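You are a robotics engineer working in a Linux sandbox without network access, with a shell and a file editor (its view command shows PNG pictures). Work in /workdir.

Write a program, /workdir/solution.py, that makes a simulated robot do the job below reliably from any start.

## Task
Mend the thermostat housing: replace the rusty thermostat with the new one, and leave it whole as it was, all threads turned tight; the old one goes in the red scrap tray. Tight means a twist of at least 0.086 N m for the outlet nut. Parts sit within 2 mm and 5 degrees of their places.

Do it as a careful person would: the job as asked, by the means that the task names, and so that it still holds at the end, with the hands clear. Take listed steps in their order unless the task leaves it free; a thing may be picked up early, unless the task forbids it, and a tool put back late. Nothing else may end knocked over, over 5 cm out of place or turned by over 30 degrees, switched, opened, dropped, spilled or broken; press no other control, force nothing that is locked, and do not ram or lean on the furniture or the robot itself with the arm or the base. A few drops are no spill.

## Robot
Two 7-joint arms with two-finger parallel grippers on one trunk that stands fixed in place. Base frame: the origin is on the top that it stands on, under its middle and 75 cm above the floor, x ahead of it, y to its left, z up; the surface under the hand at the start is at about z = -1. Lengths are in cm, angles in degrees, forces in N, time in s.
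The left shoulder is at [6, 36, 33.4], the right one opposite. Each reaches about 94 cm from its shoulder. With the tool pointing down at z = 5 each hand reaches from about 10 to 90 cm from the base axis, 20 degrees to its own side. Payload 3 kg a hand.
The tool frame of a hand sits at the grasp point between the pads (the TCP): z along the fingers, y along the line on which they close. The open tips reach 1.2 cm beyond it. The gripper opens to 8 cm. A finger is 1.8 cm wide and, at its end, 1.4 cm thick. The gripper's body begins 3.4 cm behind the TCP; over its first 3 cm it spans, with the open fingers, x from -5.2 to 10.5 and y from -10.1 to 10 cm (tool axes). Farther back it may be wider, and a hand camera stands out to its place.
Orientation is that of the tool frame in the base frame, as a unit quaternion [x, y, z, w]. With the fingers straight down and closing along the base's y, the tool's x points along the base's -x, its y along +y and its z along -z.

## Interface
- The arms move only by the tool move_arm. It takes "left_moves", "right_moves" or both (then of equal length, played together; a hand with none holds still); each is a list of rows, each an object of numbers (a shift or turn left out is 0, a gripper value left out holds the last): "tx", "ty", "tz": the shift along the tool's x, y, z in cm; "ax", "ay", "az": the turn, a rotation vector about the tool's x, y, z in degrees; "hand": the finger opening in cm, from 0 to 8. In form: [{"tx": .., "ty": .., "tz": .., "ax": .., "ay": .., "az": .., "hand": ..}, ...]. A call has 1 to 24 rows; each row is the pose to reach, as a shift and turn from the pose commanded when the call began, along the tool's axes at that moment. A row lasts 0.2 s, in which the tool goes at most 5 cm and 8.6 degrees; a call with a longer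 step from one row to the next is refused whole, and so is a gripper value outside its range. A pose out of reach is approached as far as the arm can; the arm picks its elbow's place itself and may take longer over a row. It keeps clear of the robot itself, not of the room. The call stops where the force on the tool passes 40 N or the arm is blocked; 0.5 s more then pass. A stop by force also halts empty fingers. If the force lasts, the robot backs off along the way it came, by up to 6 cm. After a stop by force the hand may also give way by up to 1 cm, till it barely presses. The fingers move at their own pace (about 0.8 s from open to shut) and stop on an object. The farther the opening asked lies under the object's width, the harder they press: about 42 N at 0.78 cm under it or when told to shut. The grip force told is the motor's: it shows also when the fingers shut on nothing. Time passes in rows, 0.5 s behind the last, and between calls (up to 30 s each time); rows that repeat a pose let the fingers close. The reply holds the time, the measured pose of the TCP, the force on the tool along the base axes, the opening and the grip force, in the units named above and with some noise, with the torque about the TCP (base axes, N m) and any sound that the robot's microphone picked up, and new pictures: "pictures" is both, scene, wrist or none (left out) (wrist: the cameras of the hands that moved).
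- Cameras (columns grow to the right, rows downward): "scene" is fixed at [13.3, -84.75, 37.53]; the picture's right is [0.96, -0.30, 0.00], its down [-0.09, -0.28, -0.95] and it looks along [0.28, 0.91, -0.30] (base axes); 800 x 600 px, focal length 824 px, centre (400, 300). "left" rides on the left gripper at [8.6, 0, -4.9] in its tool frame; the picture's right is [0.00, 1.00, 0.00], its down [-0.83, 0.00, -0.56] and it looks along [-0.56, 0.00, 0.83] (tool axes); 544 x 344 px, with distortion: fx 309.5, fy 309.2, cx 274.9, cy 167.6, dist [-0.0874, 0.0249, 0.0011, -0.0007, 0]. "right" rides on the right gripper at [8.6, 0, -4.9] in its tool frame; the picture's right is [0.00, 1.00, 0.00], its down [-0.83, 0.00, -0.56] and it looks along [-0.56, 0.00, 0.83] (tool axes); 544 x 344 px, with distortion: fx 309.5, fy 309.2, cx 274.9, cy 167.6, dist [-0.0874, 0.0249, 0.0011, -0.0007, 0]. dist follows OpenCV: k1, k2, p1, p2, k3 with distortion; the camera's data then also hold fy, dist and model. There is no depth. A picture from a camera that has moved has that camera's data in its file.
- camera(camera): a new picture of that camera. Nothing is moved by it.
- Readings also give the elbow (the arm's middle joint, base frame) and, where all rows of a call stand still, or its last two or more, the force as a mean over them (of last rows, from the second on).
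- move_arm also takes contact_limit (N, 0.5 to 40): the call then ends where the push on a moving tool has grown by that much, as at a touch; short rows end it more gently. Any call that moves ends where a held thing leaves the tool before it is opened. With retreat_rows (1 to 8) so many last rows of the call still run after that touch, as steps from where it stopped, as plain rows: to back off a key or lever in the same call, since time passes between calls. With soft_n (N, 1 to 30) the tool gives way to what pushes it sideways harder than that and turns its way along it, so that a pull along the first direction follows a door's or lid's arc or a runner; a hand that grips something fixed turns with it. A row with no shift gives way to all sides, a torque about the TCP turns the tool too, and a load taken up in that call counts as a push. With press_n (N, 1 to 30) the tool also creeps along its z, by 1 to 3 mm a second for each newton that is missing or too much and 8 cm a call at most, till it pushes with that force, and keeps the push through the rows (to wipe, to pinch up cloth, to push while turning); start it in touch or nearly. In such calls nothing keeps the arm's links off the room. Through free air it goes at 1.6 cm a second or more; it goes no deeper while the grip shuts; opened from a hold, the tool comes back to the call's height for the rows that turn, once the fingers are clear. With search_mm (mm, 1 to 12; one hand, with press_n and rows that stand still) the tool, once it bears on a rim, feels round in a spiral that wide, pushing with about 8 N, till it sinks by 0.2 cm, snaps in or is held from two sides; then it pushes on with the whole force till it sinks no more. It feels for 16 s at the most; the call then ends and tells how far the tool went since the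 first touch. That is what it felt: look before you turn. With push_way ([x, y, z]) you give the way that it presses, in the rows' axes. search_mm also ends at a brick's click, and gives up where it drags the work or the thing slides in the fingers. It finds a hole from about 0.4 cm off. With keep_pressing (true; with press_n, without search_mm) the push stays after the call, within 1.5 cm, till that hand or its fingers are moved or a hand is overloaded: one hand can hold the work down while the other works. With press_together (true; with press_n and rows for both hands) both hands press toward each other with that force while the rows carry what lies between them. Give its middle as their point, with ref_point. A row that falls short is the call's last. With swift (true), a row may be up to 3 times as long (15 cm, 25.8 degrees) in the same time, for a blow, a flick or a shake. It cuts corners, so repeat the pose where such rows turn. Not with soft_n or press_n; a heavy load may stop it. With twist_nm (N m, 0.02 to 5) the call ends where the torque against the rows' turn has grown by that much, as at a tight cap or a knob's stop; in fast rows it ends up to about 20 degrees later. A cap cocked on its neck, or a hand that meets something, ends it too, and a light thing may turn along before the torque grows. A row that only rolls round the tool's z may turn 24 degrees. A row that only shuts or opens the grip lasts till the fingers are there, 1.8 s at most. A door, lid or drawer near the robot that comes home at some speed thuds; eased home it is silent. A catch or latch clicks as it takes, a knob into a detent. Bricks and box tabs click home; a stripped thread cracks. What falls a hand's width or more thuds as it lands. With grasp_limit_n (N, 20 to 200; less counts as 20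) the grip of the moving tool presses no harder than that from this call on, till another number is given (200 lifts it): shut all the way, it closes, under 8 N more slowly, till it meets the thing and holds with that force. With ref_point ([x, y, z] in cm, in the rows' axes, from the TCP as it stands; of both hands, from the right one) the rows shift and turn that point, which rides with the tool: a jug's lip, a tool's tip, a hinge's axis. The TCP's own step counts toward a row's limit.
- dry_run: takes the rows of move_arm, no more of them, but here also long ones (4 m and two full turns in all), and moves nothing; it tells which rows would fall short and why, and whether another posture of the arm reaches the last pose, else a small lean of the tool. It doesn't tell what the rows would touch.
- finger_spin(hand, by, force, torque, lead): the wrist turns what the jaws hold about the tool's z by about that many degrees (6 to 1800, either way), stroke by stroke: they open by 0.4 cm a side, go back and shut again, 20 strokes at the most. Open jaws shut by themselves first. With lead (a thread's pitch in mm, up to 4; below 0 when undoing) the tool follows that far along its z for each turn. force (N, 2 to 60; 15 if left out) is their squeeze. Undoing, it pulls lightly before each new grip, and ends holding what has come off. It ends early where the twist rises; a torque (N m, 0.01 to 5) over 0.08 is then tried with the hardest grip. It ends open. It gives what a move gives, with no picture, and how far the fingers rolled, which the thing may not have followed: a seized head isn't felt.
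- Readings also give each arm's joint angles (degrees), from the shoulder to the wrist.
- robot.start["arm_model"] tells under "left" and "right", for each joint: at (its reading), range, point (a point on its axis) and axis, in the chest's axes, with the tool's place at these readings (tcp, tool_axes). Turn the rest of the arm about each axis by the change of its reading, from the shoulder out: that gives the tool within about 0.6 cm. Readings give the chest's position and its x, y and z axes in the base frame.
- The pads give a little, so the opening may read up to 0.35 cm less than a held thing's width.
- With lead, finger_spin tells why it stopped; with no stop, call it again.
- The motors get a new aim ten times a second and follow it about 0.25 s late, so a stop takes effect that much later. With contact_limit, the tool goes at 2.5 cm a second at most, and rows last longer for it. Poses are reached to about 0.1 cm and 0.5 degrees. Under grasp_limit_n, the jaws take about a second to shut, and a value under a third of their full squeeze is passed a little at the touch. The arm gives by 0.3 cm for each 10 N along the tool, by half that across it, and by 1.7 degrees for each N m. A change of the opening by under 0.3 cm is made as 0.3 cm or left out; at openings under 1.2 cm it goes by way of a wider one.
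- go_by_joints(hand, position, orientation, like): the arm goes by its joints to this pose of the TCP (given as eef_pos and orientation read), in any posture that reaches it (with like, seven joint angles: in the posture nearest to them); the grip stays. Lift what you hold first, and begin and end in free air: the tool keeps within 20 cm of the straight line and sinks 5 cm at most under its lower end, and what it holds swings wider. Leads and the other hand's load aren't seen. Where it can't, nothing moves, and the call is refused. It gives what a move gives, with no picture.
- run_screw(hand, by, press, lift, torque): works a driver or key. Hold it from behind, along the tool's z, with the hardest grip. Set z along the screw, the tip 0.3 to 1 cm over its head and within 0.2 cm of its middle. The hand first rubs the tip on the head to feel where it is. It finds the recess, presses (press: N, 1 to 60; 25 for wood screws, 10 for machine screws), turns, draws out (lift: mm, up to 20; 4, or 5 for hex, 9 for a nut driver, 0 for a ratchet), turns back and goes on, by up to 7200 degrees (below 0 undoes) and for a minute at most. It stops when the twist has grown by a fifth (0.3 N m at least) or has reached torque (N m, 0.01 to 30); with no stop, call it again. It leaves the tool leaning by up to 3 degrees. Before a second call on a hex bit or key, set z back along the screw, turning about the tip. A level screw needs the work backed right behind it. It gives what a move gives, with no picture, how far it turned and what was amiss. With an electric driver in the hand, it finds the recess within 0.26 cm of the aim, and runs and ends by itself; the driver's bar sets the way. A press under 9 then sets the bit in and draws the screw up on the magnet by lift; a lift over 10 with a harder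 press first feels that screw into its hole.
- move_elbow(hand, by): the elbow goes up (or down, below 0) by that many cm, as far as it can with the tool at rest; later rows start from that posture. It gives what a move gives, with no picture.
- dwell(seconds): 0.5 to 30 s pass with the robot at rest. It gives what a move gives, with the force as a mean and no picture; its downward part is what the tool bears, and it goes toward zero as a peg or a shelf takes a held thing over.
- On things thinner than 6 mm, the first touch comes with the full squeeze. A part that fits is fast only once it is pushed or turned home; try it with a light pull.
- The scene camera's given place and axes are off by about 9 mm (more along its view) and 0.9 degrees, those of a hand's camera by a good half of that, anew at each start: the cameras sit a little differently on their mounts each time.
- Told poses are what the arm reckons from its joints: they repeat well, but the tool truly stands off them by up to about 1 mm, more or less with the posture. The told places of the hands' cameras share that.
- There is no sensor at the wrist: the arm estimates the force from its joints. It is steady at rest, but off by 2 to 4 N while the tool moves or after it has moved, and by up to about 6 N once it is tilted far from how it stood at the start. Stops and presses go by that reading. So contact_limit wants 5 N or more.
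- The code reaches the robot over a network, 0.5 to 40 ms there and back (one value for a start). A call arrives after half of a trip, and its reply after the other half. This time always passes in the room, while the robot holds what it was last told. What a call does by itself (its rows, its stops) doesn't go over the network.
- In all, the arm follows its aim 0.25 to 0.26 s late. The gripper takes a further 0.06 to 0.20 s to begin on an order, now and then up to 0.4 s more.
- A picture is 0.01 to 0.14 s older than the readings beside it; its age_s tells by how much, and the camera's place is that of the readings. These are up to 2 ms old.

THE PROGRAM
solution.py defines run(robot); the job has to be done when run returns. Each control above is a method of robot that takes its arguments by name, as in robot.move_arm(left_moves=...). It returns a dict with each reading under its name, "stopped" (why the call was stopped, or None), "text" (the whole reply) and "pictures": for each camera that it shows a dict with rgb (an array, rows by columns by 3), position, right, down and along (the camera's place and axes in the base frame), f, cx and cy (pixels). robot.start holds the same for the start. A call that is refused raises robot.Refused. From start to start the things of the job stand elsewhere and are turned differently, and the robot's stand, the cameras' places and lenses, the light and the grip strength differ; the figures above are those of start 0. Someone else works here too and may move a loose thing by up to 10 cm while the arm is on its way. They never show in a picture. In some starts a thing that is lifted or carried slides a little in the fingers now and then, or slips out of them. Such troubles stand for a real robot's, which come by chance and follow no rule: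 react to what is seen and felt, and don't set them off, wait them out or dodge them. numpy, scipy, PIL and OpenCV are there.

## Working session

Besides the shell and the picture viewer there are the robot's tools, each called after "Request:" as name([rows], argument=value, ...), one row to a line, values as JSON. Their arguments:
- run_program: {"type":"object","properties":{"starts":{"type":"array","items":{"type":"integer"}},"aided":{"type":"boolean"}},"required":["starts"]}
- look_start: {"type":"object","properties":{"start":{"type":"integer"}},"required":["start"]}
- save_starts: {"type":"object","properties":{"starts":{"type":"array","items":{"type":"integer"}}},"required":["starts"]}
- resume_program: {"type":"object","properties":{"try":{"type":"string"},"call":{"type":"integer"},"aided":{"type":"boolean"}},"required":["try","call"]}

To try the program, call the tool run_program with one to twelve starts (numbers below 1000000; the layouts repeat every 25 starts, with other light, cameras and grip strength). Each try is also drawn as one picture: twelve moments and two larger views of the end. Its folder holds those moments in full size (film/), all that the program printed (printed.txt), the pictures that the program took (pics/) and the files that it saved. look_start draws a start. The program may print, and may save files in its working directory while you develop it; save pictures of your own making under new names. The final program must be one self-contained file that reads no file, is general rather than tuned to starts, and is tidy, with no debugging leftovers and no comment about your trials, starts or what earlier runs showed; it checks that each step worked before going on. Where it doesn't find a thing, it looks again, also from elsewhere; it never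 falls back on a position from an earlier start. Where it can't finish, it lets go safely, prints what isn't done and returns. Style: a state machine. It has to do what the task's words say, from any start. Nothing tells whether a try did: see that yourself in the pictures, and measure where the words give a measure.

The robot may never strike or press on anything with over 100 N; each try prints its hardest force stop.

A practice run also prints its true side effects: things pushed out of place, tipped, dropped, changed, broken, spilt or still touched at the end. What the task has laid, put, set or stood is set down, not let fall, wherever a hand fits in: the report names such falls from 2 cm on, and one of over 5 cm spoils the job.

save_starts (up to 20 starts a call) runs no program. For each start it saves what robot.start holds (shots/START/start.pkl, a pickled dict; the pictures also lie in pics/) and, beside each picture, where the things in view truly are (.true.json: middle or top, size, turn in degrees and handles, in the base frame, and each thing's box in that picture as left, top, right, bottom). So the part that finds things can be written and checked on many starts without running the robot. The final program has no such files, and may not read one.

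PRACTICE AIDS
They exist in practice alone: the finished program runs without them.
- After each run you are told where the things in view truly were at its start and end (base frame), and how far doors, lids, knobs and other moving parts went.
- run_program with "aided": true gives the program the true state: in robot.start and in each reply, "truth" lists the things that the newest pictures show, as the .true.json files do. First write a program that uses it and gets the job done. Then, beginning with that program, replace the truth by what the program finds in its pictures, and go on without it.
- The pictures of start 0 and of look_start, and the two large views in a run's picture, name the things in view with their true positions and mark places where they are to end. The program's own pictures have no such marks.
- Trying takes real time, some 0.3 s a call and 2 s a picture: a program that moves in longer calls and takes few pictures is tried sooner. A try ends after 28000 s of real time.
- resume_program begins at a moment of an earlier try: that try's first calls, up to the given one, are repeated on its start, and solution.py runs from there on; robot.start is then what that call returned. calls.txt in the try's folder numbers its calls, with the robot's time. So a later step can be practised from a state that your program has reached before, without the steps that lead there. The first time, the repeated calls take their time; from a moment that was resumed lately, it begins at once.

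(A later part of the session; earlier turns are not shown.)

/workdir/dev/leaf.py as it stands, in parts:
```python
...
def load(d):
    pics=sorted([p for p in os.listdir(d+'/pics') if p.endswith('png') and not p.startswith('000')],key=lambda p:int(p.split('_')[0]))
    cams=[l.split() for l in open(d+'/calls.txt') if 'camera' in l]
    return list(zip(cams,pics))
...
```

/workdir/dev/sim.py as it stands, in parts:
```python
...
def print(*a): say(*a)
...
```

View /workdir/runs/076_start8023/film.png

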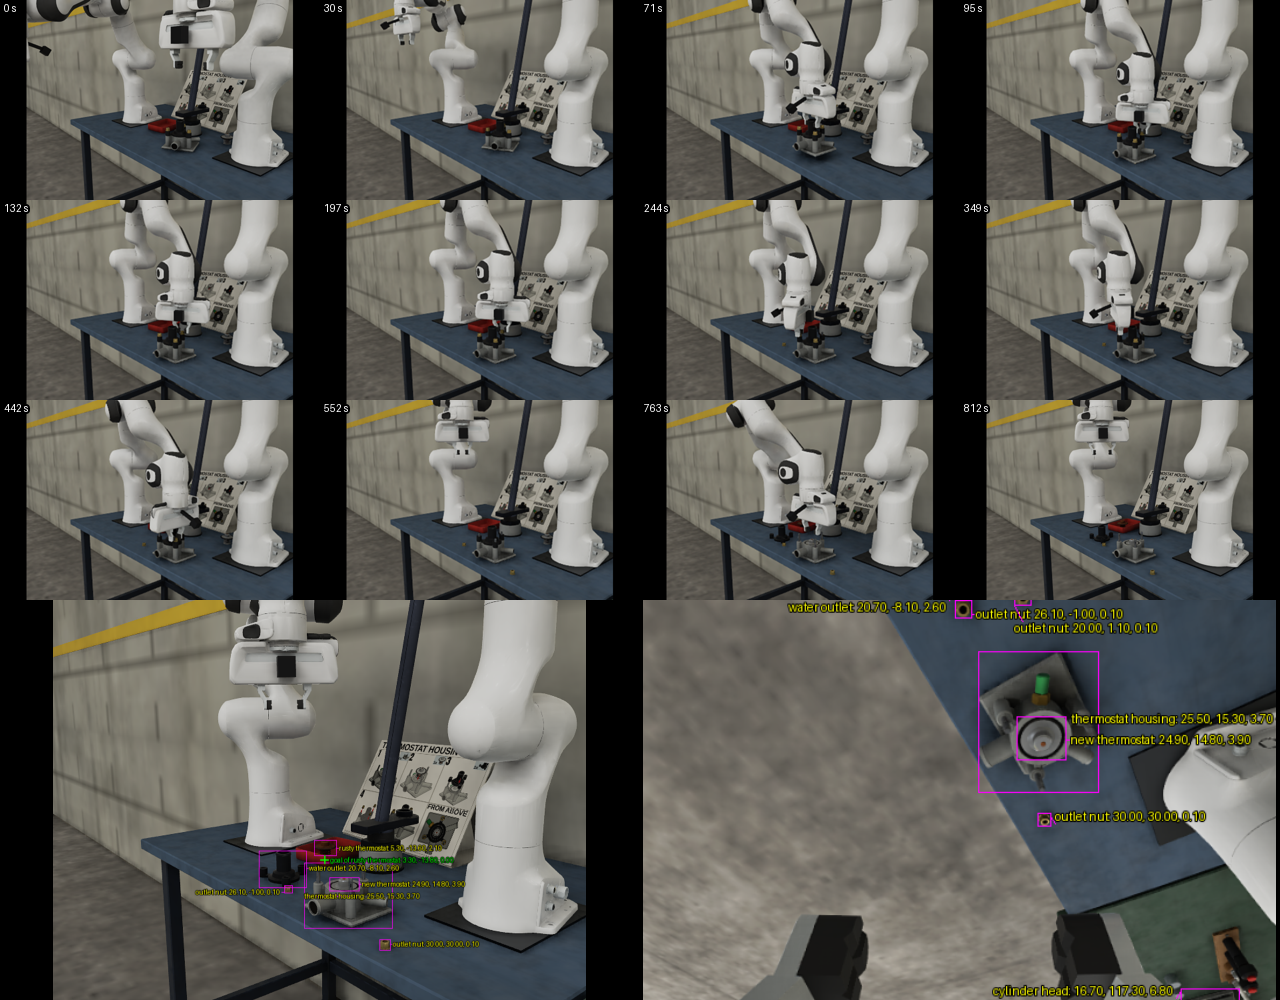

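```bash
cd /workdir && cat src/c_arm.py; sed -n 205,250p src/g_bench.py
```

```text
# ---------------------------------------------------------------- driving one arm

class Trouble(Exception):
    """A step did not work."""


class OutOfReach(Trouble):
    """No hand gets to where a step needs it."""


class Bump(Trouble):
    """An arm has met something."""


def raised(pose, by):
    return np.add(pose, (0, 0, by, 0, 0))


def turned(pose, by):
    return np.add(pose, (0, 0, 0, by, 0))


def subdivide(path, step, turn):
    """The poses after the first one along a path, no more than step and turn apart."""
    poses = []
    for a, b in zip(path[:-1], path[1:]):
        change = np.subtract(b, a)
        count = max(np.linalg.norm(change[:3]) / step, np.linalg.norm(change[3:]) / turn)
        poses += list(np.linspace(a, b, 1 + max(1, int(np.ceil(count - 1e-6))))[1:])
    return poses


class Arm:
    """One arm: its newest readings and the pose it was last told to take."""

    def __init__(self, robot, side):
        self.robot, self.side, self.sign = robot, side, SIDES[side]
        self.mount, self.calibrated, self.table_colour = np.zeros(6), False, None
        self.read(robot.start)
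        self.adopt()

    def read(self, reply):
        self.reply = reply
        self.position = np.array(reply[self.side + '_eef_pos'])
        self.axes = Rotation.from_quat(reply[self.side + '_orientation']).as_matrix()
        self.frame = np.vstack([np.column_stack([self.axes, self.position]), (0, 0, 0, 1)])
        self.joints = np.array(reply[self.side + '_joint angles'])
        self.gap = reply[self.side + '_finger_gap']
        self.force = np.array(reply[self.side + '_wrist_force'])
        self.twist = reply[self.side + '_ft_torque'][2]
        return reply['stopped']

    def stands_at(self, pose, distance, angle):
        miss = Rotation.from_matrix(self.axes.T @ tool_axes(pose)).magnitude()
        return np.linalg.norm(self.position - pose[:3]) < distance and np.degrees(miss) < angle

    def adopt(self):
        """Go on from where the tool stands."""
        self.aim = self.position, self.axes
        self.pose = pose_of(self.frame)

    def rows(self, poses):
        position, axes = self.aim
        rows, before = [], np.zeros(3)
        for pose in poses:
            turn = Rotation.from_matrix(axes.T @ tool_axes(pose)).as_rotvec(degrees=True)
            long_way = turn * (1 - 360 / max(np.linalg.norm(turn), 1e-9))
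            before = min(turn, long_way, key=lambda option: np.linalg.norm(option - before))
            values = [*(axes.T @ (pose[:3] - position)), *before]
            rows.append(dict(zip(('tx', 'ty', 'tz', 'ax', 'ay', 'az'), (round(float(v), 4) for v in values))))
        return rows

    def play(self, poses, openings=None, **options):
        """Go through the poses, a row each. Returns why the arm stopped, or None."""
        for first in range(0, len(poses), 24):
            part = np.array(poses[first:first + 24])
            rows = self.rows(part)
            for row, opening in zip(rows, (openings or [])[first:]):
                row['hand'] = float(opening)
            stopped = self.read(self.robot.move_arm(**{self.side + '_moves': rows}, **options))
            if not stopped and not self.stands_at(part[-1], 1.5, 4.0):
                stopped = 'fell short'
            if stopped:
                self.adopt()
                return stopped
            self.pose = part[-1]
            self.aim = self.pose[:3], tool_axes(self.pose)
        return None

    def go(self, *path, opening=None, step=3.0, turn=7.5, **options):
        """Go along a path by so many cm and degrees a row. Returns why the arm stopped, or None."""
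        path = np.array([self.pose, *path])
        path[1:, 3] -= 360 * np.round((path[1, 3] - path[0, 3]) / 360)
        poses = subdivide(path, step, turn)
        return self.play(poses, None if opening is None else [opening] * len(poses), **options)

    def move(self, *path, **options):
        """Go along a path on which nothing is expected to stop the tool."""
        self.complain(self.go(*path, **options))

    def strive(self, pose, **options):
        """Go toward a pose as far as the arm reaches."""
        stopped = self.go(pose, **options)
        if stopped and 'force' in stopped:
            self.complain(stopped)

    def complain(self, stopped):
        if stopped:
            raise (Bump if 'force' in stopped else Trouble)(f'the {self.side} arm stopped: {stopped}')

    def lower(self, pose, step=0.5):
        """Go down to a pose slowly, ready to stop at a touch."""
        self.move(pose, step=step, contact_limit=14)

    def settle(self, pose, tolerance):
        """Go to a pose in free air and take out what the tool misses it by."""
        self.move(pose, step=1.0)
        for _ in range(8):
            miss = self.position - pose[:3]
            if np.linalg.norm(miss * (1, 1, 0.4)) < tolerance and self.stands_at(pose, 1.0, 0.6):
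                break
            self.aim = self.aim[0] + 0.6 * miss, self.aim[1] if self.stands_at(pose, 1.0, 0.6) else self.axes
            self.move(pose)
        if not self.stands_at(pose, 0.5, 4.0):
            self.adopt()
            self.complain('fell short')

    def jaws(self, opening, limit=200):
        self.move(self.pose, opening=opening, grasp_limit_n=limit)
        return self.gap

    def reaches(self, path):
        try:
            reply = self.robot.dry_run(**{self.side + '_moves': self.rows(path)})
        except self.robot.Refused:
            return False
        return 'fall short' not in reply['text']

    def take_posture(self, joints):
        """Go to these joint angles through free air, in stages if they are far off."""
        for stage in np.linspace(self.joints, joints, 2 + int(abs(joints - self.joints)[:6].max() / 110))[1:]:
            tool = link_frames(stage, self.side)[7]
            stopped = self.read(self.robot.go_by_joints(
                hand=self.side, position=tool[:3, 3].tolist(), like=stage.tolist(),
                orientation=Rotation.from_matrix(tool[:3, :3]).as_quat().tolist()))
            self.adopt()
            self.complain(stopped)
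                    return index
        raise OutOfReach('no hand gets there')

    def travel(self, way, opening):
        """Go up and across. After a bump all ways are gone more slowly, and those to the same place are shunned."""
        step = (2.0 if self.held else 3.0) / (1 + len(self.bumps))
        try:
            self.arm.move(way[1], step=step)
            self.arm.move(*way[2:ABOVE + 1], opening=opening, step=step)
        except Bump:
            self.bumps.append(way[ABOVE, :3])
            raise

    def withdraw(self):
        """Lift the working hand clear of everything, into the posture from which it begins."""
        arm = self.arm
        ready = pose_of(link_frames(READY, arm.side)[7])
        _, (way,) = self.rate(arm, np.array([[ready]]), afresh=False)
        arm.strive(way[1], step=2.5)
        arm.play(subdivide(way[1:], 3.0, 7.5))
        with suppress(self.robot.Refused):
            arm.take_posture(READY)

    def take_up(self, arm):
        """Let this arm work, with the other one out of its way."""
        way_in = SWING[-2::-1] if self.arm else [READY]
        if self.arm:
            self.withdraw()
        if arm is not self.arm:
            self.arm = None
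            for joints in SWING[1:]:
                self.other(arm).take_posture(joints)
            for joints in way_in:
                arm.take_posture(joints)
            self.arm = arm

    def look(self, arm=None):
        arm = arm or self.arm
        other = self.other(arm)
        body = MAST_CAPSULES + placed_capsules(arm.joints, arm.side, 3) + placed_capsules(other.joints, other.side)
        picture = Picture(self.robot.camera(camera=arm.side)['pictures'][arm.side], arm, body)
        if self.held:
            self.held.frame = arm.frame @ self.hold
            picture.hide_thing(self.held)
        return picture
```

```bash
cd /workdir && cat src/b_kin.py; cat dev/log.py; ls runs/076_start8023 runs/076_start8023/pics | tail -12
```

```text
# ---------------------------------------------------------------- the robot's shape

SIDES = {'left': 1.0, 'right': -1.0}
SHOULDER = (6.0, 36.0)
# The frame of each link in that of the one before, from its two offsets and the cosine and sine of its twist.
LINKS = np.array([[(1, 0, 0, a), (0, c, -s, -s * d), (0, s, c, c * d), (0, 0, 0, 1)] for a, d, c, s in [
    (0, 33.4, 1, 0), (0, 0, 0, -1), (0, 31.6, 0, 1), (8.25, 0, 0, 1), (-8.25, 38.4, 0, -1), (0, 0, 0, 1),
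    (8.8, 20.7, 0, 1)]])
JOINT_SIGN = np.array([1, 1, 1, -1, 1, -1, 1.0])
JOINT_ZERO = np.array([0, 0, 0, 0, 0, 180, 180.0])
# The sixth joint is kept above zero, where the wrist would flip over.
JOINT_LOW = np.array([-164, -99, -164, 6, -164, 0, -209.0])
JOINT_HIGH = np.array([164, 99, 164, 174, 164, 179, 119.0])
# Capsules as (link, one end, other end, radius); link 7 is the tool frame.
ARM_CAPSULES = [
    (0, (-10, 0, 0), (-2, 0, 1), 9.5), (0, (0, 0, 6), (0, 0, 20), 6.8),
    (1, (0, -1, -10), (0, -5, 0), 6.0), (1, (0, -7, 0), (0, 7, 0), 6.0),
    (2, (0, 0, 5), (0, -10, 1), 6.0), (2, (0, -12, 0), (0, -22, 0), 6.0),
    (3, (1, 0, -7), (8.25, 4, 0), 5.6), (4, (0, 0, -5.5), (0, 0, 5.5), 5.5), (4, (0, 0, 4), (-8.25, 8, 0), 5.6),
    (5, (0, 0, -28), (0, 0, -21), 5.6), (5, (0, 3, -18), (0, 5, -16), 4.5), (5, (0, 8, -13), (0, 9, -5), 3.2),
    (5, (0, 8, 0), (0, 0, 0), 4.8), (6, (4, 0, 0), (8.8, 0, 0), 4.8), (6, (8.8, 4, 0), (8.8, -6, 0), 4.6),
    (7, (3, 0, -12.5), (6, 0, -12.5), 3.0), (7, (0, -7.7, -9.2), (0, 7.7, -9.2), 3.0),
    (7, (0, -8, -5.6), (0, 8, -5.6), 2.3), (7, (8.7, 0, -5.3), (8.7, 0, -5.3), 2.0),
    (7, (-4, -1.2, -5.9), (-4, 1.2, -5.9), 1.9), (7, (-3.6, 0, -9), (-3.6, 0, -9), 2.4)]
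MAST_CAPSULES = [((0, 0, 1), (0, 0, 5), 5.0), ((-8, 0, 10), (4.3, 0, 10), 2.8), ((0, 0, 11), (-14, 0, 80), 1.8)]
# Balls that fill a finger, as (distance from its pad, place along the tool).
FINGER_BALLS, FINGER_RADIUS = ((0.6, 0.0), (1.3, -1.3), (1.3, -2.6)), 1.0
ARMS_APART = 2.5


def heading(angle):
    """The level unit vector(s) at this angle from the base's x."""
    angle = np.radians(angle)
    return np.stack([np.cos(angle), np.sin(angle)], -1)


def bearing(vector):
    return np.degrees(np.arctan2(vector[..., 1], vector[..., 0]))


def wrap(angle, period=360.0):
    return (angle + period / 2) % period - period / 2


def turn_z(angle):
    c, s = heading(angle)
    return np.array([[c, -s, 0], [s, c, 0], [0, 0, 1.0]])


def tool_axes(pose):
    """Rotation matrices of tool poses."""
    pose = np.asarray(pose, float)
    yaw, tilt = np.radians(pose[..., 3]), np.radians(pose[..., 4])
    c, s, ct, st = np.cos(yaw), np.sin(yaw), np.cos(tilt), np.sin(tilt)
    return np.stack([np.stack([-c * ct, -s * ct, st], -1), np.stack([-s, c, 0 * c], -1),
                     np.stack([-c * st, -s * st, -ct], -1)], -1)


def riding(poses, points):
    """Where points of the tool frame are in each of the poses."""
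    return poses[..., None, :3] + np.einsum('...ij,nj->...ni', tool_axes(poses), points)


def pose_of(frame):
    """The tool pose nearest to a frame."""
    return np.array([*frame[:3, 3], bearing(frame[:, 1]) - 90, np.degrees(np.arctan2(frame[2, 0], -frame[2, 2]))])


def link_frames(joints, side):
    """Frames of the links 0 to 7 for any batch of joint angles. The left arm is the right one's mirror image."""
    angles = np.radians(np.asarray(joints) * JOINT_SIGN + JOINT_ZERO)[..., None]
    steps = np.tile(LINKS, (*angles.shape[:-2], 1, 1, 1))
    steps[..., 0] = np.cos(angles) * LINKS[..., 0] + np.sin(angles) * LINKS[..., 1]
    steps[..., 1] = np.cos(angles) * LINKS[..., 1] - np.sin(angles) * LINKS[..., 0]
    frames = [np.zeros_like(steps[..., 0, :, :]) + np.diag([1, -SIDES[side], 1, 1])]
    frames[0][..., :2, 3] = SHOULDER[0], SIDES[side] * SHOULDER[1]
    for i in range(len(LINKS)):
        frames.append(frames[-1] @ steps[..., i, :, :])
    frames[-1] = frames[-1] * [1, -SIDES[side], 1, 1]
    return np.stack(frames, -3)


def roll_out(joints, paths, side):
    """Joint angles along each of a batch of tool paths, and how far the tool falls short on them."""
    joints = np.tile(np.asarray(joints, float), (len(paths), 1))
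    wanted = tool_axes(paths)
    track, short = [], []
    for k in range(paths.shape[1]):
        for attempt in range(3):
            frames = link_frames(joints, side)
            tool = frames[:, 7]
            turn = 0.5 * np.cross(tool[:, :3, :3], wanted[:, k], axis=1).sum(2)
            error = np.concatenate([(paths[:, k, :3] - tool[:, :3, 3]) / 30, turn], 1)
            if attempt == 2:
                break
            axes = frames[:, 1:, :3, 2] * (-SIDES[side] * JOINT_SIGN)[:, None]
            levers = np.cross(axes, tool[:, None, :3, 3] - frames[:, 1:, :3, 3]) / 30
            columns = np.concatenate([levers, axes], 2)
            gram = columns.transpose(0, 2, 1) @ columns + 1e-3 * np.eye(6)
            step = np.degrees(columns @ np.linalg.solve(gram, error[..., None]))[..., 0]
            joints = np.clip(joints + np.clip(step, -25, 25), JOINT_LOW, JOINT_HIGH)
        track.append(joints)
        short.append(30 * np.linalg.norm(error, axis=1))
    return np.stack(track, 1), np.stack(short, 1)


def capsule_balls(capsules):
    """Rows of (link, x, y, z, radius) that fill the capsules."""
    balls = []
    for link, a, b, radius in capsules:
        count = 1 + int(np.ceil(np.linalg.norm(np.subtract(a, b)) / (1.3 * radius)))
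        balls += [(link, *point, radius) for point in np.linspace(a, b, count)]
    return np.array(balls)


ARM_BALLS = capsule_balls([c for c in ARM_CAPSULES if c[0] >= 3])


def ball_centres(frames):
    own = frames[..., ARM_BALLS[:, 0].astype(int), :3, :]
    return np.einsum('...nij,nj->...ni', own[..., :3], ARM_BALLS[:, 1:4]) + own[..., 3]


def placed_capsules(joints, side, last_link=7):
    frames = link_frames(joints, side)
    return [(frames[link, :3] @ (*a, 1), frames[link, :3] @ (*b, 1), radius)
            for link, a, b, radius in ARM_CAPSULES if link <= last_link]


def capsule_distance(points, capsules):
    """Distance from each point to the nearest of the capsules."""
    columns = np.float32(points.reshape(-1, 3).T.copy())
    nearest = np.inf
    for a, b, radius in capsules:
        along, offset = np.float32(np.subtract(b, a)), columns - np.float32(a)[:, None]
        offset -= along[:, None] * np.clip(along @ offset / (along @ along + 1e-9), 0, 1)
        nearest = np.minimum(nearest, np.sqrt((offset * offset).sum(0)) - radius)
    return nearest.reshape(points.shape[:-1])


def self_clearance(track, side, other_joints):
    """How far an arm stays from the mast, the other arm and its own column."""
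    other = 'left' if side == 'right' else 'right'
    frames = link_frames(track, side)
    centres = ball_centres(frames)
    gaps = np.minimum(capsule_distance(centres, MAST_CAPSULES),
                      capsule_distance(centres, placed_capsules(other_joints, other)) - ARMS_APART) - ARM_BALLS[:, 4]
    outer = ARM_BALLS[:, 0] >= 6
    own = capsule_distance(centres[..., outer, :], placed_capsules(np.zeros(7), side, 0))
    shoulder = frames[..., 1, :3, :]
    local = (centres[..., outer, :] - shoulder[..., None, :, 3]) @ shoulder[..., :3]
    own = np.minimum(own, capsule_distance(local, [c[1:] for c in ARM_CAPSULES if c[0] == 1]))
    return np.minimum(gaps.min(-1), (own - ARM_BALLS[outer, 4]).min(-1)), centres


# ================================================================ development layer
import pickle, time, os, traceback, functools
cv2.setNumThreads(1)
np.set_printoptions(precision=2, suppress=True, linewidth=220)
RESUME = None
def PATCH(job): pass
class Proxy:
    def __init__(s, robot): s.r, s.start, s.Refused, s.n, s.clock, s.truth = robot, robot.start, robot.Refused, 0, 0, []
    def __getattr__(s, name):
        def call(**kw):
            s.n += 1
            rep = getattr(s.r, name)(**kw)
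            s.clock = rep.get('clock', s.clock)
            if rep.get('truth'): s.truth = rep['truth']
            if name in ('move_arm', 'go_by_joints'):
                ex = ' | '.join(l for l in rep['text'].split('\n') if not l.startswith(('clock', 'left', 'right', 'chest')))
                if rep['stopped'] or 'sound' in ex.lower() or 'hear' in ex.lower(): say('!!', name, ex[:300])
            if name == 'dry_run' and 'fall short' in rep['text']: say('dry:', rep['text'][:160].replace('\n', ' '))
            return rep
        return call
NUT_IN_JAWS = np.array([[-1, 0, 0, 0], [0, 1, 0, 0], [0, 0, -1, 1.5], [0, 0, 0, 1.0]])
P = None; DEPTH = 0; LOOKS = []
def say(*a): print(f'{P.n:4d} {P.clock:6.0f}', ' ' * DEPTH, *[round(float(x), 2) if isinstance(x, float) else x for x in a], flush=True)
NAMES = {'housing': 'thermostat housing', 'outlet': 'water outlet', 'nut': 'outlet nut', 'scrap tray': 'red scrap tray'}
def truth_of(thing, frame=None):
    frame = thing.frame if frame is None else frame
    T = [np.array([*t.get('centre', t.get('top')), t['yaw'], t.get('tilt', 0)]) for t in P.truth if t['name'] == NAMES.get(thing.name, thing.name)]
    if not T: return ''
    t = min(T, key=lambda t: np.linalg.norm(t[:3] - frame[:3, 3]))
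    mid = {'housing': (-.63, -.43, 4.2), 'outlet': (1.25, 0, 3), 'nut': (0, 0, .55), 'scrap tray': (0, 0, 1.5), 'leaflet': (9.65, 0, 13.25)}.get(thing.name, (0, 0, 2.08))
    return f'err {carried(frame, np.array(mid)) - t[:3]} {wrap(bearing(frame[:, 0]) - t[3] - 90, thing.period):.1f} tilt {t[4]:.0f}'
def trace(cls, name, after=None, before=None):
    f = getattr(cls, name) if cls else globals()[name]
    @functools.wraps(f)
    def g(*a, **k):
        global DEPTH
        if before: say(name, *before(*a, **k))
        DEPTH += 1
        try: r = f(*a, **k)
        except Trouble as e:
            if not getattr(e, 'told', 0): e.told = 1; say('TROUBLE in', name, e, *LAST.pop('cost', []))
            raise
        finally: DEPTH -= 1
        if after:
            out = after(r, *a, **k)
            if out is not None: say(name, *out)
        return r
    if cls: setattr(cls, name, g)
    else: globals()[name] = g
LAST = {}
def _al(r, pics, thing, *a, **k): LAST['share'], LAST['frame'] = r, thing.frame
trace(None, 'align', _al)
trace(None, 'spot', lambda r, p, t, *a, **k: (t.name, r, t.place, t.yaw, t.lean, truth_of(t)))
trace(None, 'tumble', lambda r, p, t, o, place, table: (t.name, r, 'at', place, t.place, 'lean', t.lean, 'way', bearing(t.frame[:, 2]), truth_of(t)))
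trace(None, 'likely_places', lambda r, p, t, *a: (t.name, len(p), *r[:4], 'true', *[(x.get('centre', x.get('top')), x.get('tilt', 0)) for x in P.truth if x['name'] == NAMES.get(t.name, t.name)]))
trace(None, 'seat_camera', lambda r, p: (p[0].arm.side, p[0].arm.mount[:3]))
def _look(r, b, *a):
    LOOKS.append(dict(n=P.n, side=r.arm.side, frame=r.arm.frame, gap=r.arm.gap, mount=r.arm.mount, colour=r.arm.table_colour, truth=P.truth, joints=[x.joints for x in b.arms],
                      things=[(t.name, t.frame, [(q.name, f) for q, f in t.parts.items()]) for t in b.around(None)], held=bool(b.held)))
trace(Bench, 'look', _look)
trace(Bench, 'sees', lambda r, b, t, *p: (t.name, r, LAST['share'], t.place, t.yaw, truth_of(t)))
_rt = Bench.rate
def _rate(b, arm, *a, **k):
    LAST['in'] = LAST.get('in', 0) + 1
    r = _rt(b, arm, *a, **k)
    LAST['in'] -= 1
    if not LAST['in']: LAST.setdefault('cost', []).append(f'{arm.side[0]}{r[0].min():.0f}')
    return r
Bench.rate = _rate
trace(Bench, 'approach', lambda r, b, tasks, *a, **k: (b.arm.side, b.arm.pose, 'cost', *LAST.pop('cost'), 'q', b.arm.joints.round()))
trace(Bench, 'take_up', before=lambda b, arm: (arm.side,))
trace(Bench, 'calibrate', lambda r, b, t: (LAST['share'], b.arm.mount[:3], np.degrees(b.arm.mount[3:]), t.place, truth_of(t)))
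trace(Arm, 'settle', lambda r, a, pose, tol: (a.position - pose[:3], wrap(pose_of(a.frame) - pose)[3:], 'F', a.force))
trace(Fitter, 'grasp', lambda r, b, part: (part.name, b.arm.gap, b.arm.reply[b.arm.side + '_grasp_force'], b.hold[:3, 3], 'F', b.arm.force))
def _hold(r, b, pic):
    f = np.linalg.inv(b.arm.frame) @ LAST['frame']
    return (b.held.name, LAST['share'], 'gap', b.arm.gap, 'fit', f[:3, 3], Rotation.from_matrix(f[:3, :3] @ LAST['hold'][:3, :3].T).as_rotvec(degrees=True).round(1), 'hold', LAST['hold'][:3, 3], 'SLID' if b.hold is not LAST['hold'] else '', truth_of(b.held))
_ch = Fitter.check_hold
def _ch2(b, pic):
    LAST['hold'] = b.hold
    return _ch(b, pic)
Fitter.check_hold = _ch2
trace(Fitter, 'check_hold', _hold)
def _move(r, a, *path, **k):
    if k.get('step', 9) <= 0.2: return (a.position - a.pose[:3], 'F', a.force, a.gap)
trace(Arm, 'go', _move)
def _play(r, a, poses, openings=None, **k):
    if len(poses) == 1 and openings is None: LAST.setdefault('steps', []).append(f'{a.gap * 100 - 100:.0f}/{a.twist * 100:.0f}')
trace(Arm, 'play', _play)
trace(Fitter, 'is_threaded', lambda r, b, h: (r, LAST['share'], carried(LAST['frame'], within(h.frame, b.arm.pose[:3])) - b.arm.pose[:3], np.degrees(np.arccos(min(LAST['frame'][2, 2], 1)))))
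trace(Fitter, 'sits', lambda r, b, part, pic: (part.name, r, LAST['share'], carried(part.frame - b.frame(part), part.corners.mean(0)), part.lean, truth_of(part, b.frame(part))))
trace(Fitter, 'finds_seated', lambda r, b, part, *a: (part.name, r))
def _pt(r, arm, angles):
    a, b = angles[0], angles[-1]
    n = Thing('nut', NUT, arm.frame @ NUT_IN_JAWS, 60)
    return (b - a, r, *LAST.pop('steps', [])[-26:], truth_of(n), 'hyaw', [t['yaw'] for t in P.truth if 'housing' in t['name']])
_wr = wrench_nut
def wrench_nut(*a, **k):
    LAST.pop('steps', 0)
    return _wr(*a, **k)
trace(None, 'wrench_nut', _pt)
trace(None, 'plan_view', lambda r, p, pts, paints: (int((r[0] > .4).sum()), r[0].max()) if paints == ['rust'] else None)
class Saver(pickle.Pickler):
    def persistent_id(s, o): return 'robot' if o is P else o.__name__ if isinstance(o, type) and globals().get(o.__name__) is o and o.__name__ != 'Counter' else None
class Loader(pickle.Unpickler):
    def persistent_load(s, i): return P if i == 'robot' else globals()[i]
def _state(state):
    def before(job):
        with open(f'ck{P.n}.pkl', 'wb') as f: Saver(f).dump((job, state.name))
        pickle.dump(LOOKS, open('looks.pkl', 'wb'))
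        return ('=========', f'cpu {time.process_time():.0f}')
    return before
for _s in State:
    if hasattr(Job, _s.name.lower()) and _s.name != 'CHOOSE': trace(Job, _s.name.lower(), before=_state(_s))
_run = run
def run(robot):
    global P
    P = Proxy(robot)
    try:
        if RESUME:
            P.n = RESUME[1]
            job, name = Loader(open(f'/workdir/runs/{RESUME[0]}/ck{RESUME[1]}.pkl', 'rb')).load()
            PATCH(job)
            job.work(State[name])
        else: _run(P)
    except Exception: print(traceback.format_exc()[-1500:])
    pickle.dump(LOOKS, open('looks.pkl', 'wb'))
    say('END')
_print = print
def print(*a, flush=False):
    with open('log.txt', 'a') as f: _print(*a, file=f)
    if not flush and a[0].startswith(('Done', 'Not', 'Trace')): _print(*a)
525_right.json
525_right.png
540_right.json
540_right.png
555_right.json
555_right.png
570_right.json
570_right.png
585_right.json
585_right.png
600_right.json
600_right.png
```

```bash
cd /workdir && sed -n '380,562p' runs/076_start8023/calls.txt | awk '{printf "%s:%s:%s ", $1,$2,$4} END {print ""}' | sed 's/move_arm/M/g; s/dry_run/d/g; s/camera/C/g'; sed -n 1,206p src/g_bench.py; ls runs/076_start8023 ; ls runs/076_start8023/pics | tail -40 | grep json | tr '\n' ' '; for n in 525 540 555 570 585 600; do python -c "
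import json;d=json.load(open('runs/076_start8023/pics/${n}_right.json'));print({k:d[k] for k in d if k in ('position','right','down','along')})"; done
```

```text
380:732.6:M 381:733.9:M 382:733.9:C 383:734.3:d 384:735.0:M 385:736.3:M 386:736.3:C 387:738.1:M 388:738.1:C 389:738.9:M 390:739.6:M 391:741.4:M 392:742.1:M 393:742.8:M 394:743.5:M 395:744.6:M 396:744.6:C 397:745.6:M 398:745.6:C 399:745.8:d 400:747.4:M 401:752.7:M 402:754.0:M 403:754.0:C 404:756.0:M 405:756.0:C 406:756.9:M 407:757.6:M 408:759.8:M 409:759.8:C 410:760.6:M 411:761.5:M 412:762.8:M 413:762.8:C 414:763.6:d 415:764.4:M 416:771.8:M 417:772.7:M 418:772.8:C 419:774.8:M 420:774.8:C 421:775.6:M 422:776.3:M 423:778.8:M 424:779.6:M 425:781.2:M 426:781.2:C 427:782.2:M 428:782.2:C 429:783.0:M 430:783.8:M 431:783.8:C 432:784.1:d 433:784.1:d 434:784.1:d 435:784.1:d 436:784.2:d 437:784.2:d 438:784.2:d 439:784.2:d 440:784.2:d 441:784.3:d 442:784.3:d 443:785.2:M 444:785.9:M 445:786.0:C 446:786.2:d 447:786.2:d 448:786.3:d 449:786.3:d 450:786.3:d 451:786.3:d 452:786.3:d 453:786.4:d 454:786.4:d 455:786.4:d 456:786.4:d 457:787.3:M 458:788.1:M 459:788.1:C 460:788.3:d 461:788.4:d 462:788.4:d 463:788.4:d 464:788.4:d 465:788.4:d 466:788.5:d 467:788.5:d 468:788.5:d 469:788.5:d 470:788.5:d 471:789.4:M 472:790.2:M 473:790.2:C 474:790.4:d 475:790.5:d 476:790.5:d 477:790.5:d 478:790.5:d 479:790.5:d 480:790.6:d 481:790.6:d 482:790.6:d 483:790.6:d 484:790.6:d 485:791.5:M 486:792.3:M 487:792.3:C 488:792.6:d 489:792.6:d 490:792.6:d 491:792.6:d 492:792.6:d 493:792.7:d 494:792.7:d 495:792.7:d 496:792.7:d 497:792.7:d 498:792.8:d 499:793.7:M 500:794.4:M 501:794.4:C 502:794.7:d 503:794.7:d 504:794.7:d 505:794.8:d 506:794.8:d 507:794.8:d 508:794.8:d 509:794.8:d 510:794.9:d 511:794.9:d 512:794.9:d 513:795.8:M 514:796.5:M 515:796.6:C 516:796.8:d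 517:796.9:d 518:796.9:d 519:796.9:d 520:796.9:d 521:796.9:d 522:797.0:d 523:797.0:d 524:797.0:d 525:797.0:d 526:797.0:d 527:797.9:M 528:798.7:M 529:798.7:C 530:798.9:d 531:799.0:d 532:799.0:d 533:799.0:d 534:799.0:d 535:799.0:d 536:799.1:d 537:799.1:d 538:799.1:d 539:799.1:d 540:799.1:d 541:800.0:M 542:800.8:M 543:800.8:C 544:801.1:d 545:801.1:d 546:801.1:d 547:801.1:d 548:801.2:d 549:801.2:d 550:801.2:d 551:801.2:d 552:801.2:d 553:801.3:d 554:801.3:d 555:802.2:M 556:804.1:M 557:804.8:M 558:805.7:M 559:807.1:M 560:807.8:M 561:808.5:M 562:812.2:go_by_joints 


# ---------------------------------------------------------------- getting about and finding things

# Joint angles from where an arm begins its work to where it waits; it swings folded up, clear of the walls.
SWING = np.array([[60, -22, 0, 135, 0, 67, 0], [20, -45, 0, 158, 0, 67, 0],
                  [-80, -45, 0, 158, 0, 67, 0], [-90, 0, 0, 110, 0, 70, 0.0]])
READY, ASIDE = SWING[0], SWING[-1]
HUB = np.array([26.0, 0.0, 24.0])
TABLE_CELLS = np.stack(np.meshgrid(np.arange(-40.0, 80), np.arange(-65.0, 66), indexing='ij'), -1)
WALL_MARGIN, EDGE_MARGIN, SKIRT, OVER_ALL = 1.5, 6.0, 12.0, 35.0
# Each time that no hand gets at a thing, this much more room is left round it and the fingers pass this much closer.
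ELBOW_ROOM, DARING = 4.0, 0.2
# What a way costs: beginning it afresh, changing arms for it, a way that is hard to go, and one that cannot be gone.
FRESH_START, CHANGE_OF_ARMS, AWKWARD, HOPELESS = 5.0, 15.0, 20.0, 100.0
BATCH = 64
# Which pose of a way stands above the task's first one.
ABOVE = 5
NEAR_VIEW, FAR_VIEW = (6, 10, 15, 22), (22, 32)
# The yaws from which the right hand looks at a place, in the order in which they are tried.
VIEW_SIDES = np.array([50, 130, 210, 290, 170, 90, 350])


def detour(straight, place):
    """A crossing that leads round a place."""
    skirting = straight.copy()
    leave, arrive = bearing(straight[:, [0, 4], :3] - place).T
    skirting[:, 1:4, :2] = place[:2] + SKIRT * heading(np.linspace(leave, leave + wrap(arrive - leave), 3, axis=1))
    return skirting


def routes(start, tasks, heights, skirted):
    """Ways from a pose through each task's poses: up, across and down, turning either way.

    They lead across straight, by the hub, high over everything, or round the skirted thing if there is one.
    """
    options = []
    short_turn = wrap(tasks[:, 0, 3] - start[3])
    for turn in (short_turn, short_turn - np.copysign(360, short_turn)):
        work = tasks.copy()
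        work[..., 3] += (start[3] + turn - tasks[:, 0, 3])[:, None]
        first = np.tile(start, (len(tasks), 1, 1))
        straight = np.linspace(first[:, 0], work[:, 0], 5, axis=1)
        straight[..., 2] = np.maximum(straight[..., 2], heights[:, None])
        by_hub, high = straight[:, [0, 0, 2, 4, 4]], straight[:, [0, 0, 2, 4, 4]]
        by_hub[:, 1:4, :3], high[:, 1:4, 2] = HUB, OVER_ALL
        crossings = [straight, by_hub, high] + ([detour(straight, skirted.place)] if skirted else [])
        options += [np.concatenate([first, across, work], 1) for across in crossings]
    return np.stack(options)


def shortfall(margins, least, wanted):
    """The cost of the narrowest margin along each way."""
    margin = margins.min(1)
    return HOPELESS * (margin < least) + AWKWARD * np.clip((wanted - margin) / (wanted - least), 0, 2) ** 2


def view_tasks(place, yaws, heights):
    """Poses from which the hand camera shows a place."""
    return np.array([[[*(place[:2] - heading(yaw) * (slope * (height + 5) - 8.6)), place[2] + height, yaw, 0]]
                     for height in heights for slope in (0.6, 0.85) for yaw in yaws])


class Bench:
    """The things on the table, and the arms that move among them."""

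    def __init__(self, robot, work, others):
        self.robot, self.work, self.things = robot, work, [work, *others]
        self.workplace = Thing('workplace', work.solids)
        self.arms = [Arm(robot, side) for side in SIDES]
        self.arm = None
        self.table, self.bare, self.edges, self.wall = -0.5, None, None, None
        self.held, self.hold, self.origins = None, None, []
        self.homes, self.lost, self.bumps = {}, [], []
        self.hemmed_in, self.balks, self.layings = set(), Counter(), 0

    def other(self, arm):
        return self.arms[1 - self.arms.index(arm)]

    def host(self, part):
        """The thing that bears a part, or the part itself."""
        return next((thing for thing in self.things if part in thing.parts), part)

    def frame(self, part):
        host = self.host(part)
        return part.frame if host is part else host.frame @ host.parts[part]

    def around(self, thing):
        return [other for other in [*self.things, self.held] if other not in (thing, None)]

    def stands(self, thing):
        """Whether a thing stands upright on the bare table."""
        upright = thing.lean < 15 and abs(thing.place[2] - self.table) < 0.3
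        return upright and not any(other.covers(thing) for other in self.things)

    def detach(self, part):
        """A part is no longer where it was: in the hand, on a host or on the table."""
        host = self.host(part)
        part.frame = self.frame(part)
        self.hemmed_in.discard(part)
        if part is self.held:
            part.frame, self.held = self.arm.frame @ self.hold, None
        elif host is part:
            self.things.remove(part)
        else:
            host.bear({other: frame for other, frame in host.parts.items() if other is not part})

    def miss(self, part):
        """Note that a part has to be searched for."""
        self.detach(part)
        self.lost.append(part)

    def lose(self, part, why):
        """Miss a part. Returns the trouble to raise."""
        self.miss(part)
        return Trouble(f'the {part.name} {why}')

    def crossing_heights(self, start, ends):
        """How high the tool has to go so that its load and its body pass over what stands near each straight way."""
        hang, width = 2.5, 9.0
        if self.held:
            load = carried(self.arm.frame @ self.hold, self.held.corners) - self.arm.position
            span = np.linalg.norm(load[:, :2], axis=1).max()
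            hang, width = 1.0 - load[:, 2].min() + span * (1 if self.held.lean > 15 else 0.12), span + 3.5
        ways = np.linspace(start[:3], ends[:, :3], 24) * (1, 1, 0) + (0, 0, self.table + 2)
        heights = np.full(len(ends), self.table + hang + 0.5)
        for thing in self.things:
            if not thing.tall:
                distance = thing.distance(ways).min(0)
                heights = np.maximum(heights, thing.top + np.select([distance < width, distance < 15], [hang, 0], -99))
        return heights

    def crowding(self, arm, poses, track, other_joints, opening, spare):
        """What it costs that an arm comes near the robot, the room or the things along each of its tracks."""
        own, centres = self_clearance(track, arm.side, other_joints)
        fingers = np.array([(0, side * (opening / 2 + y), z) for side in (-1, 1) for y, z in FINGER_BALLS])
        from_wall = -(centres[..., :2] @ self.wall[:2] + self.wall[2]) - WALL_MARGIN
        room = (np.minimum(centres[..., 2] - self.table, from_wall) - ARM_BALLS[:, 4]).min(-1)
        centres = np.concatenate([centres, riding(poses, fingers)], 2)
        radii = np.r_[ARM_BALLS[:, 4], [FINGER_RADIUS - DARING * self.balks[spare]] * len(fingers)]
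        for thing in self.things:
            if thing is not spare:
                room = np.minimum(room, (thing.distance(centres, 3.0) - radii).min(-1))
        return shortfall(own, 0.5, 6) + shortfall(room, 0.3, 3) + self.corner_cutting(centres, radii)

    def corner_cutting(self, centres, radii):
        """What it costs that the balls of an arm graze a tall thing between two poses of each track."""
        between = np.linspace(centres[:, :-1], centres[:, 1:], 4)[1:-1]
        gaps = [(thing.distance(between, 3.0) - radii).min((0, 2, 3)) for thing in self.things if thing.tall]
        return sum(AWKWARD * np.clip(0.8 - gap, 0, 1.5) for gap in gaps)

    def risk(self, ways):
        """What it costs to carry a load close by a tall thing, or high up, over things or near the table's edge."""
        poses = np.linspace(ways[:, :ABOVE], ways[:, 1:ABOVE + 1], 8)
        below, rim = poses[..., :3] * (1, 1, 0) + (0, 0, self.table), riding(poses, carried(self.hold, self.held.rim))
        over = np.any([thing.distance(below) < 0.5 for thing in self.things], 0)
        over |= self.overhang(below).max(-1) > -EDGE_MARGIN
        grazing = np.any([thing.distance(rim).min(-1) < 1.5 for thing in self.things if thing.tall], 0)
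        lengths = np.linalg.norm(below[-1] - below[0], axis=2)
        return (ways[:, :, 2].max(1) - ways[:, -1, 2]) / 2 + ((over + 5.0 * grazing).mean(0) * lengths).sum(1)

    def rate(self, arm, tasks, opening=3.0, spare=None, afresh=True):
        """The best way for an arm through each task, and what it costs. The spare thing is meant to be touched."""
        if len(tasks) > BATCH:
            halves = [self.rate(arm, half, opening, spare, afresh) for half in np.array_split(tasks, 2)]
            return [np.concatenate(results) for results in zip(*halves)]
        joints, others = (READY, ASIDE) if afresh else (arm.joints, self.other(arm).joints)
        start = pose_of(link_frames(READY, arm.side)[7]) if afresh else arm.pose
        options = routes(start, tasks, self.crossing_heights(start, tasks[:, 0]), self.held and self.work)
        ways = options.reshape(-1, *options.shape[2:])
        poses = np.linspace(ways[:, :-1], ways[:, 1:], 5, axis=2)[:, :, 1:].reshape(len(ways), -1, 5)
        poses, track, short = (values[:, 3:] for values in (poses, *roll_out(joints, poses, arm.side)))
        play = np.minimum(track - JOINT_LOW, JOINT_HIGH - track).min(-1)
        length = abs(np.diff(ways, axis=1)).sum(1) @ (2, 2, 2, 1, 2)
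        costs = shortfall(play, 1.5, 12) + HOPELESS * (short.max(1) > 1) + length / 100
        possible = costs < HOPELESS
        costs[possible] += self.crowding(arm, poses[possible], track[possible], others, opening, spare)
        if self.held:
            costs += self.risk(ways)
        for place in self.bumps:
            costs += 2 * AWKWARD * (np.linalg.norm(ways[:, ABOVE, :3] - place, axis=1) < 4)
        costs = costs.reshape(len(options), -1)
        return costs.min(0), options[costs.argmin(0), range(len(tasks))]

    def approach(self, tasks, opening=None, spare=None, extra=lambda arm: 0.0, limit=HOPELESS):
        """Bring a hand above the first pose of the easiest task. Returns which task that is."""
        @cache
        def rated(arm, afresh):
            costs, ways = self.rate(arm, np.array(tasks), opening or self.arm.gap + 1, spare, afresh)
            return costs + extra(arm), ways

        options = [(self.arm, False, 0), (self.arm, True, FRESH_START)]
        options += [] if self.held else [(self.other(self.arm), True, CHANGE_OF_ARMS)]
        if rated(self.arm, False)[0].min() > FRESH_START:
            options.sort(key=lambda option: rated(*option[:2])[0].min() + option[2])
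        for arm, afresh, _ in options[:1] + [option for option in options[1:] if option[1]]:
            costs, ways = rated(arm, afresh)
            if afresh and costs.min() < limit:
                self.take_up(arm)
                rated.cache_clear()
                costs, ways = rated(arm, False)
            for index in np.argsort(costs)[:24]:
                if costs[index] < limit and arm.reaches(ways[index][1:]):
                    self.travel(ways[index], None if self.held else opening)
                    return index
        raise OutOfReach('no hand gets there')
calls.txt
film
film.png
pics
printed.txt
solution.py
435_right.json 443_right.json 445_right.json 450_right.json 452_right.json 456_right.json 461_right.json 466_right.json 468_right.json 474_right.json 476_right.json 480_right.json 495_right.json 510_right.json 525_right.json 540_right.json 555_right.json 570_right.json 585_right.json 600_right.json {'position': [26.2, -0.6, 11.58], 'right': [0.8645, -0.5026, -0.0014], 'down': [-0.4146, -0.7149, 0.5631], 'along': [-0.284, -0.4862, -0.8264]}
{'position': [26.2, -0.6, 11.58], 'right': [0.8645, -0.5026, -0.0014], 'down': [-0.4146, -0.7149, 0.5631], 'along': [-0.284, -0.4862, -0.8264]}
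{'position': [26.2, -0.6, 11.58], 'right': [0.8645, -0.5026, -0.0014], 'down': [-0.4146, -0.7149, 0.5631], 'along': [-0.284, -0.4862, -0.8264]}
{'position': [26.2, -0.6, 11.58], 'right': [0.8645, -0.5026, -0.0014], 'down': [-0.4146, -0.7149, 0.5631], 'along': [-0.284, -0.4862, -0.8264]}
{'position': [26.2, -0.6, 11.58], 'right': [0.8645, -0.5026, -0.0014], 'down': [-0.4146, -0.7149, 0.5631], 'along': [-0.284, -0.4862, -0.8264]}
{'position': [26.17, -0.55, 11.54], 'right': [0.8647, -0.5023, 0.0073], 'down': [-0.4183, -0.7119, 0.5641], 'along': [-0.2781, -0.4909, -0.8256]}
```

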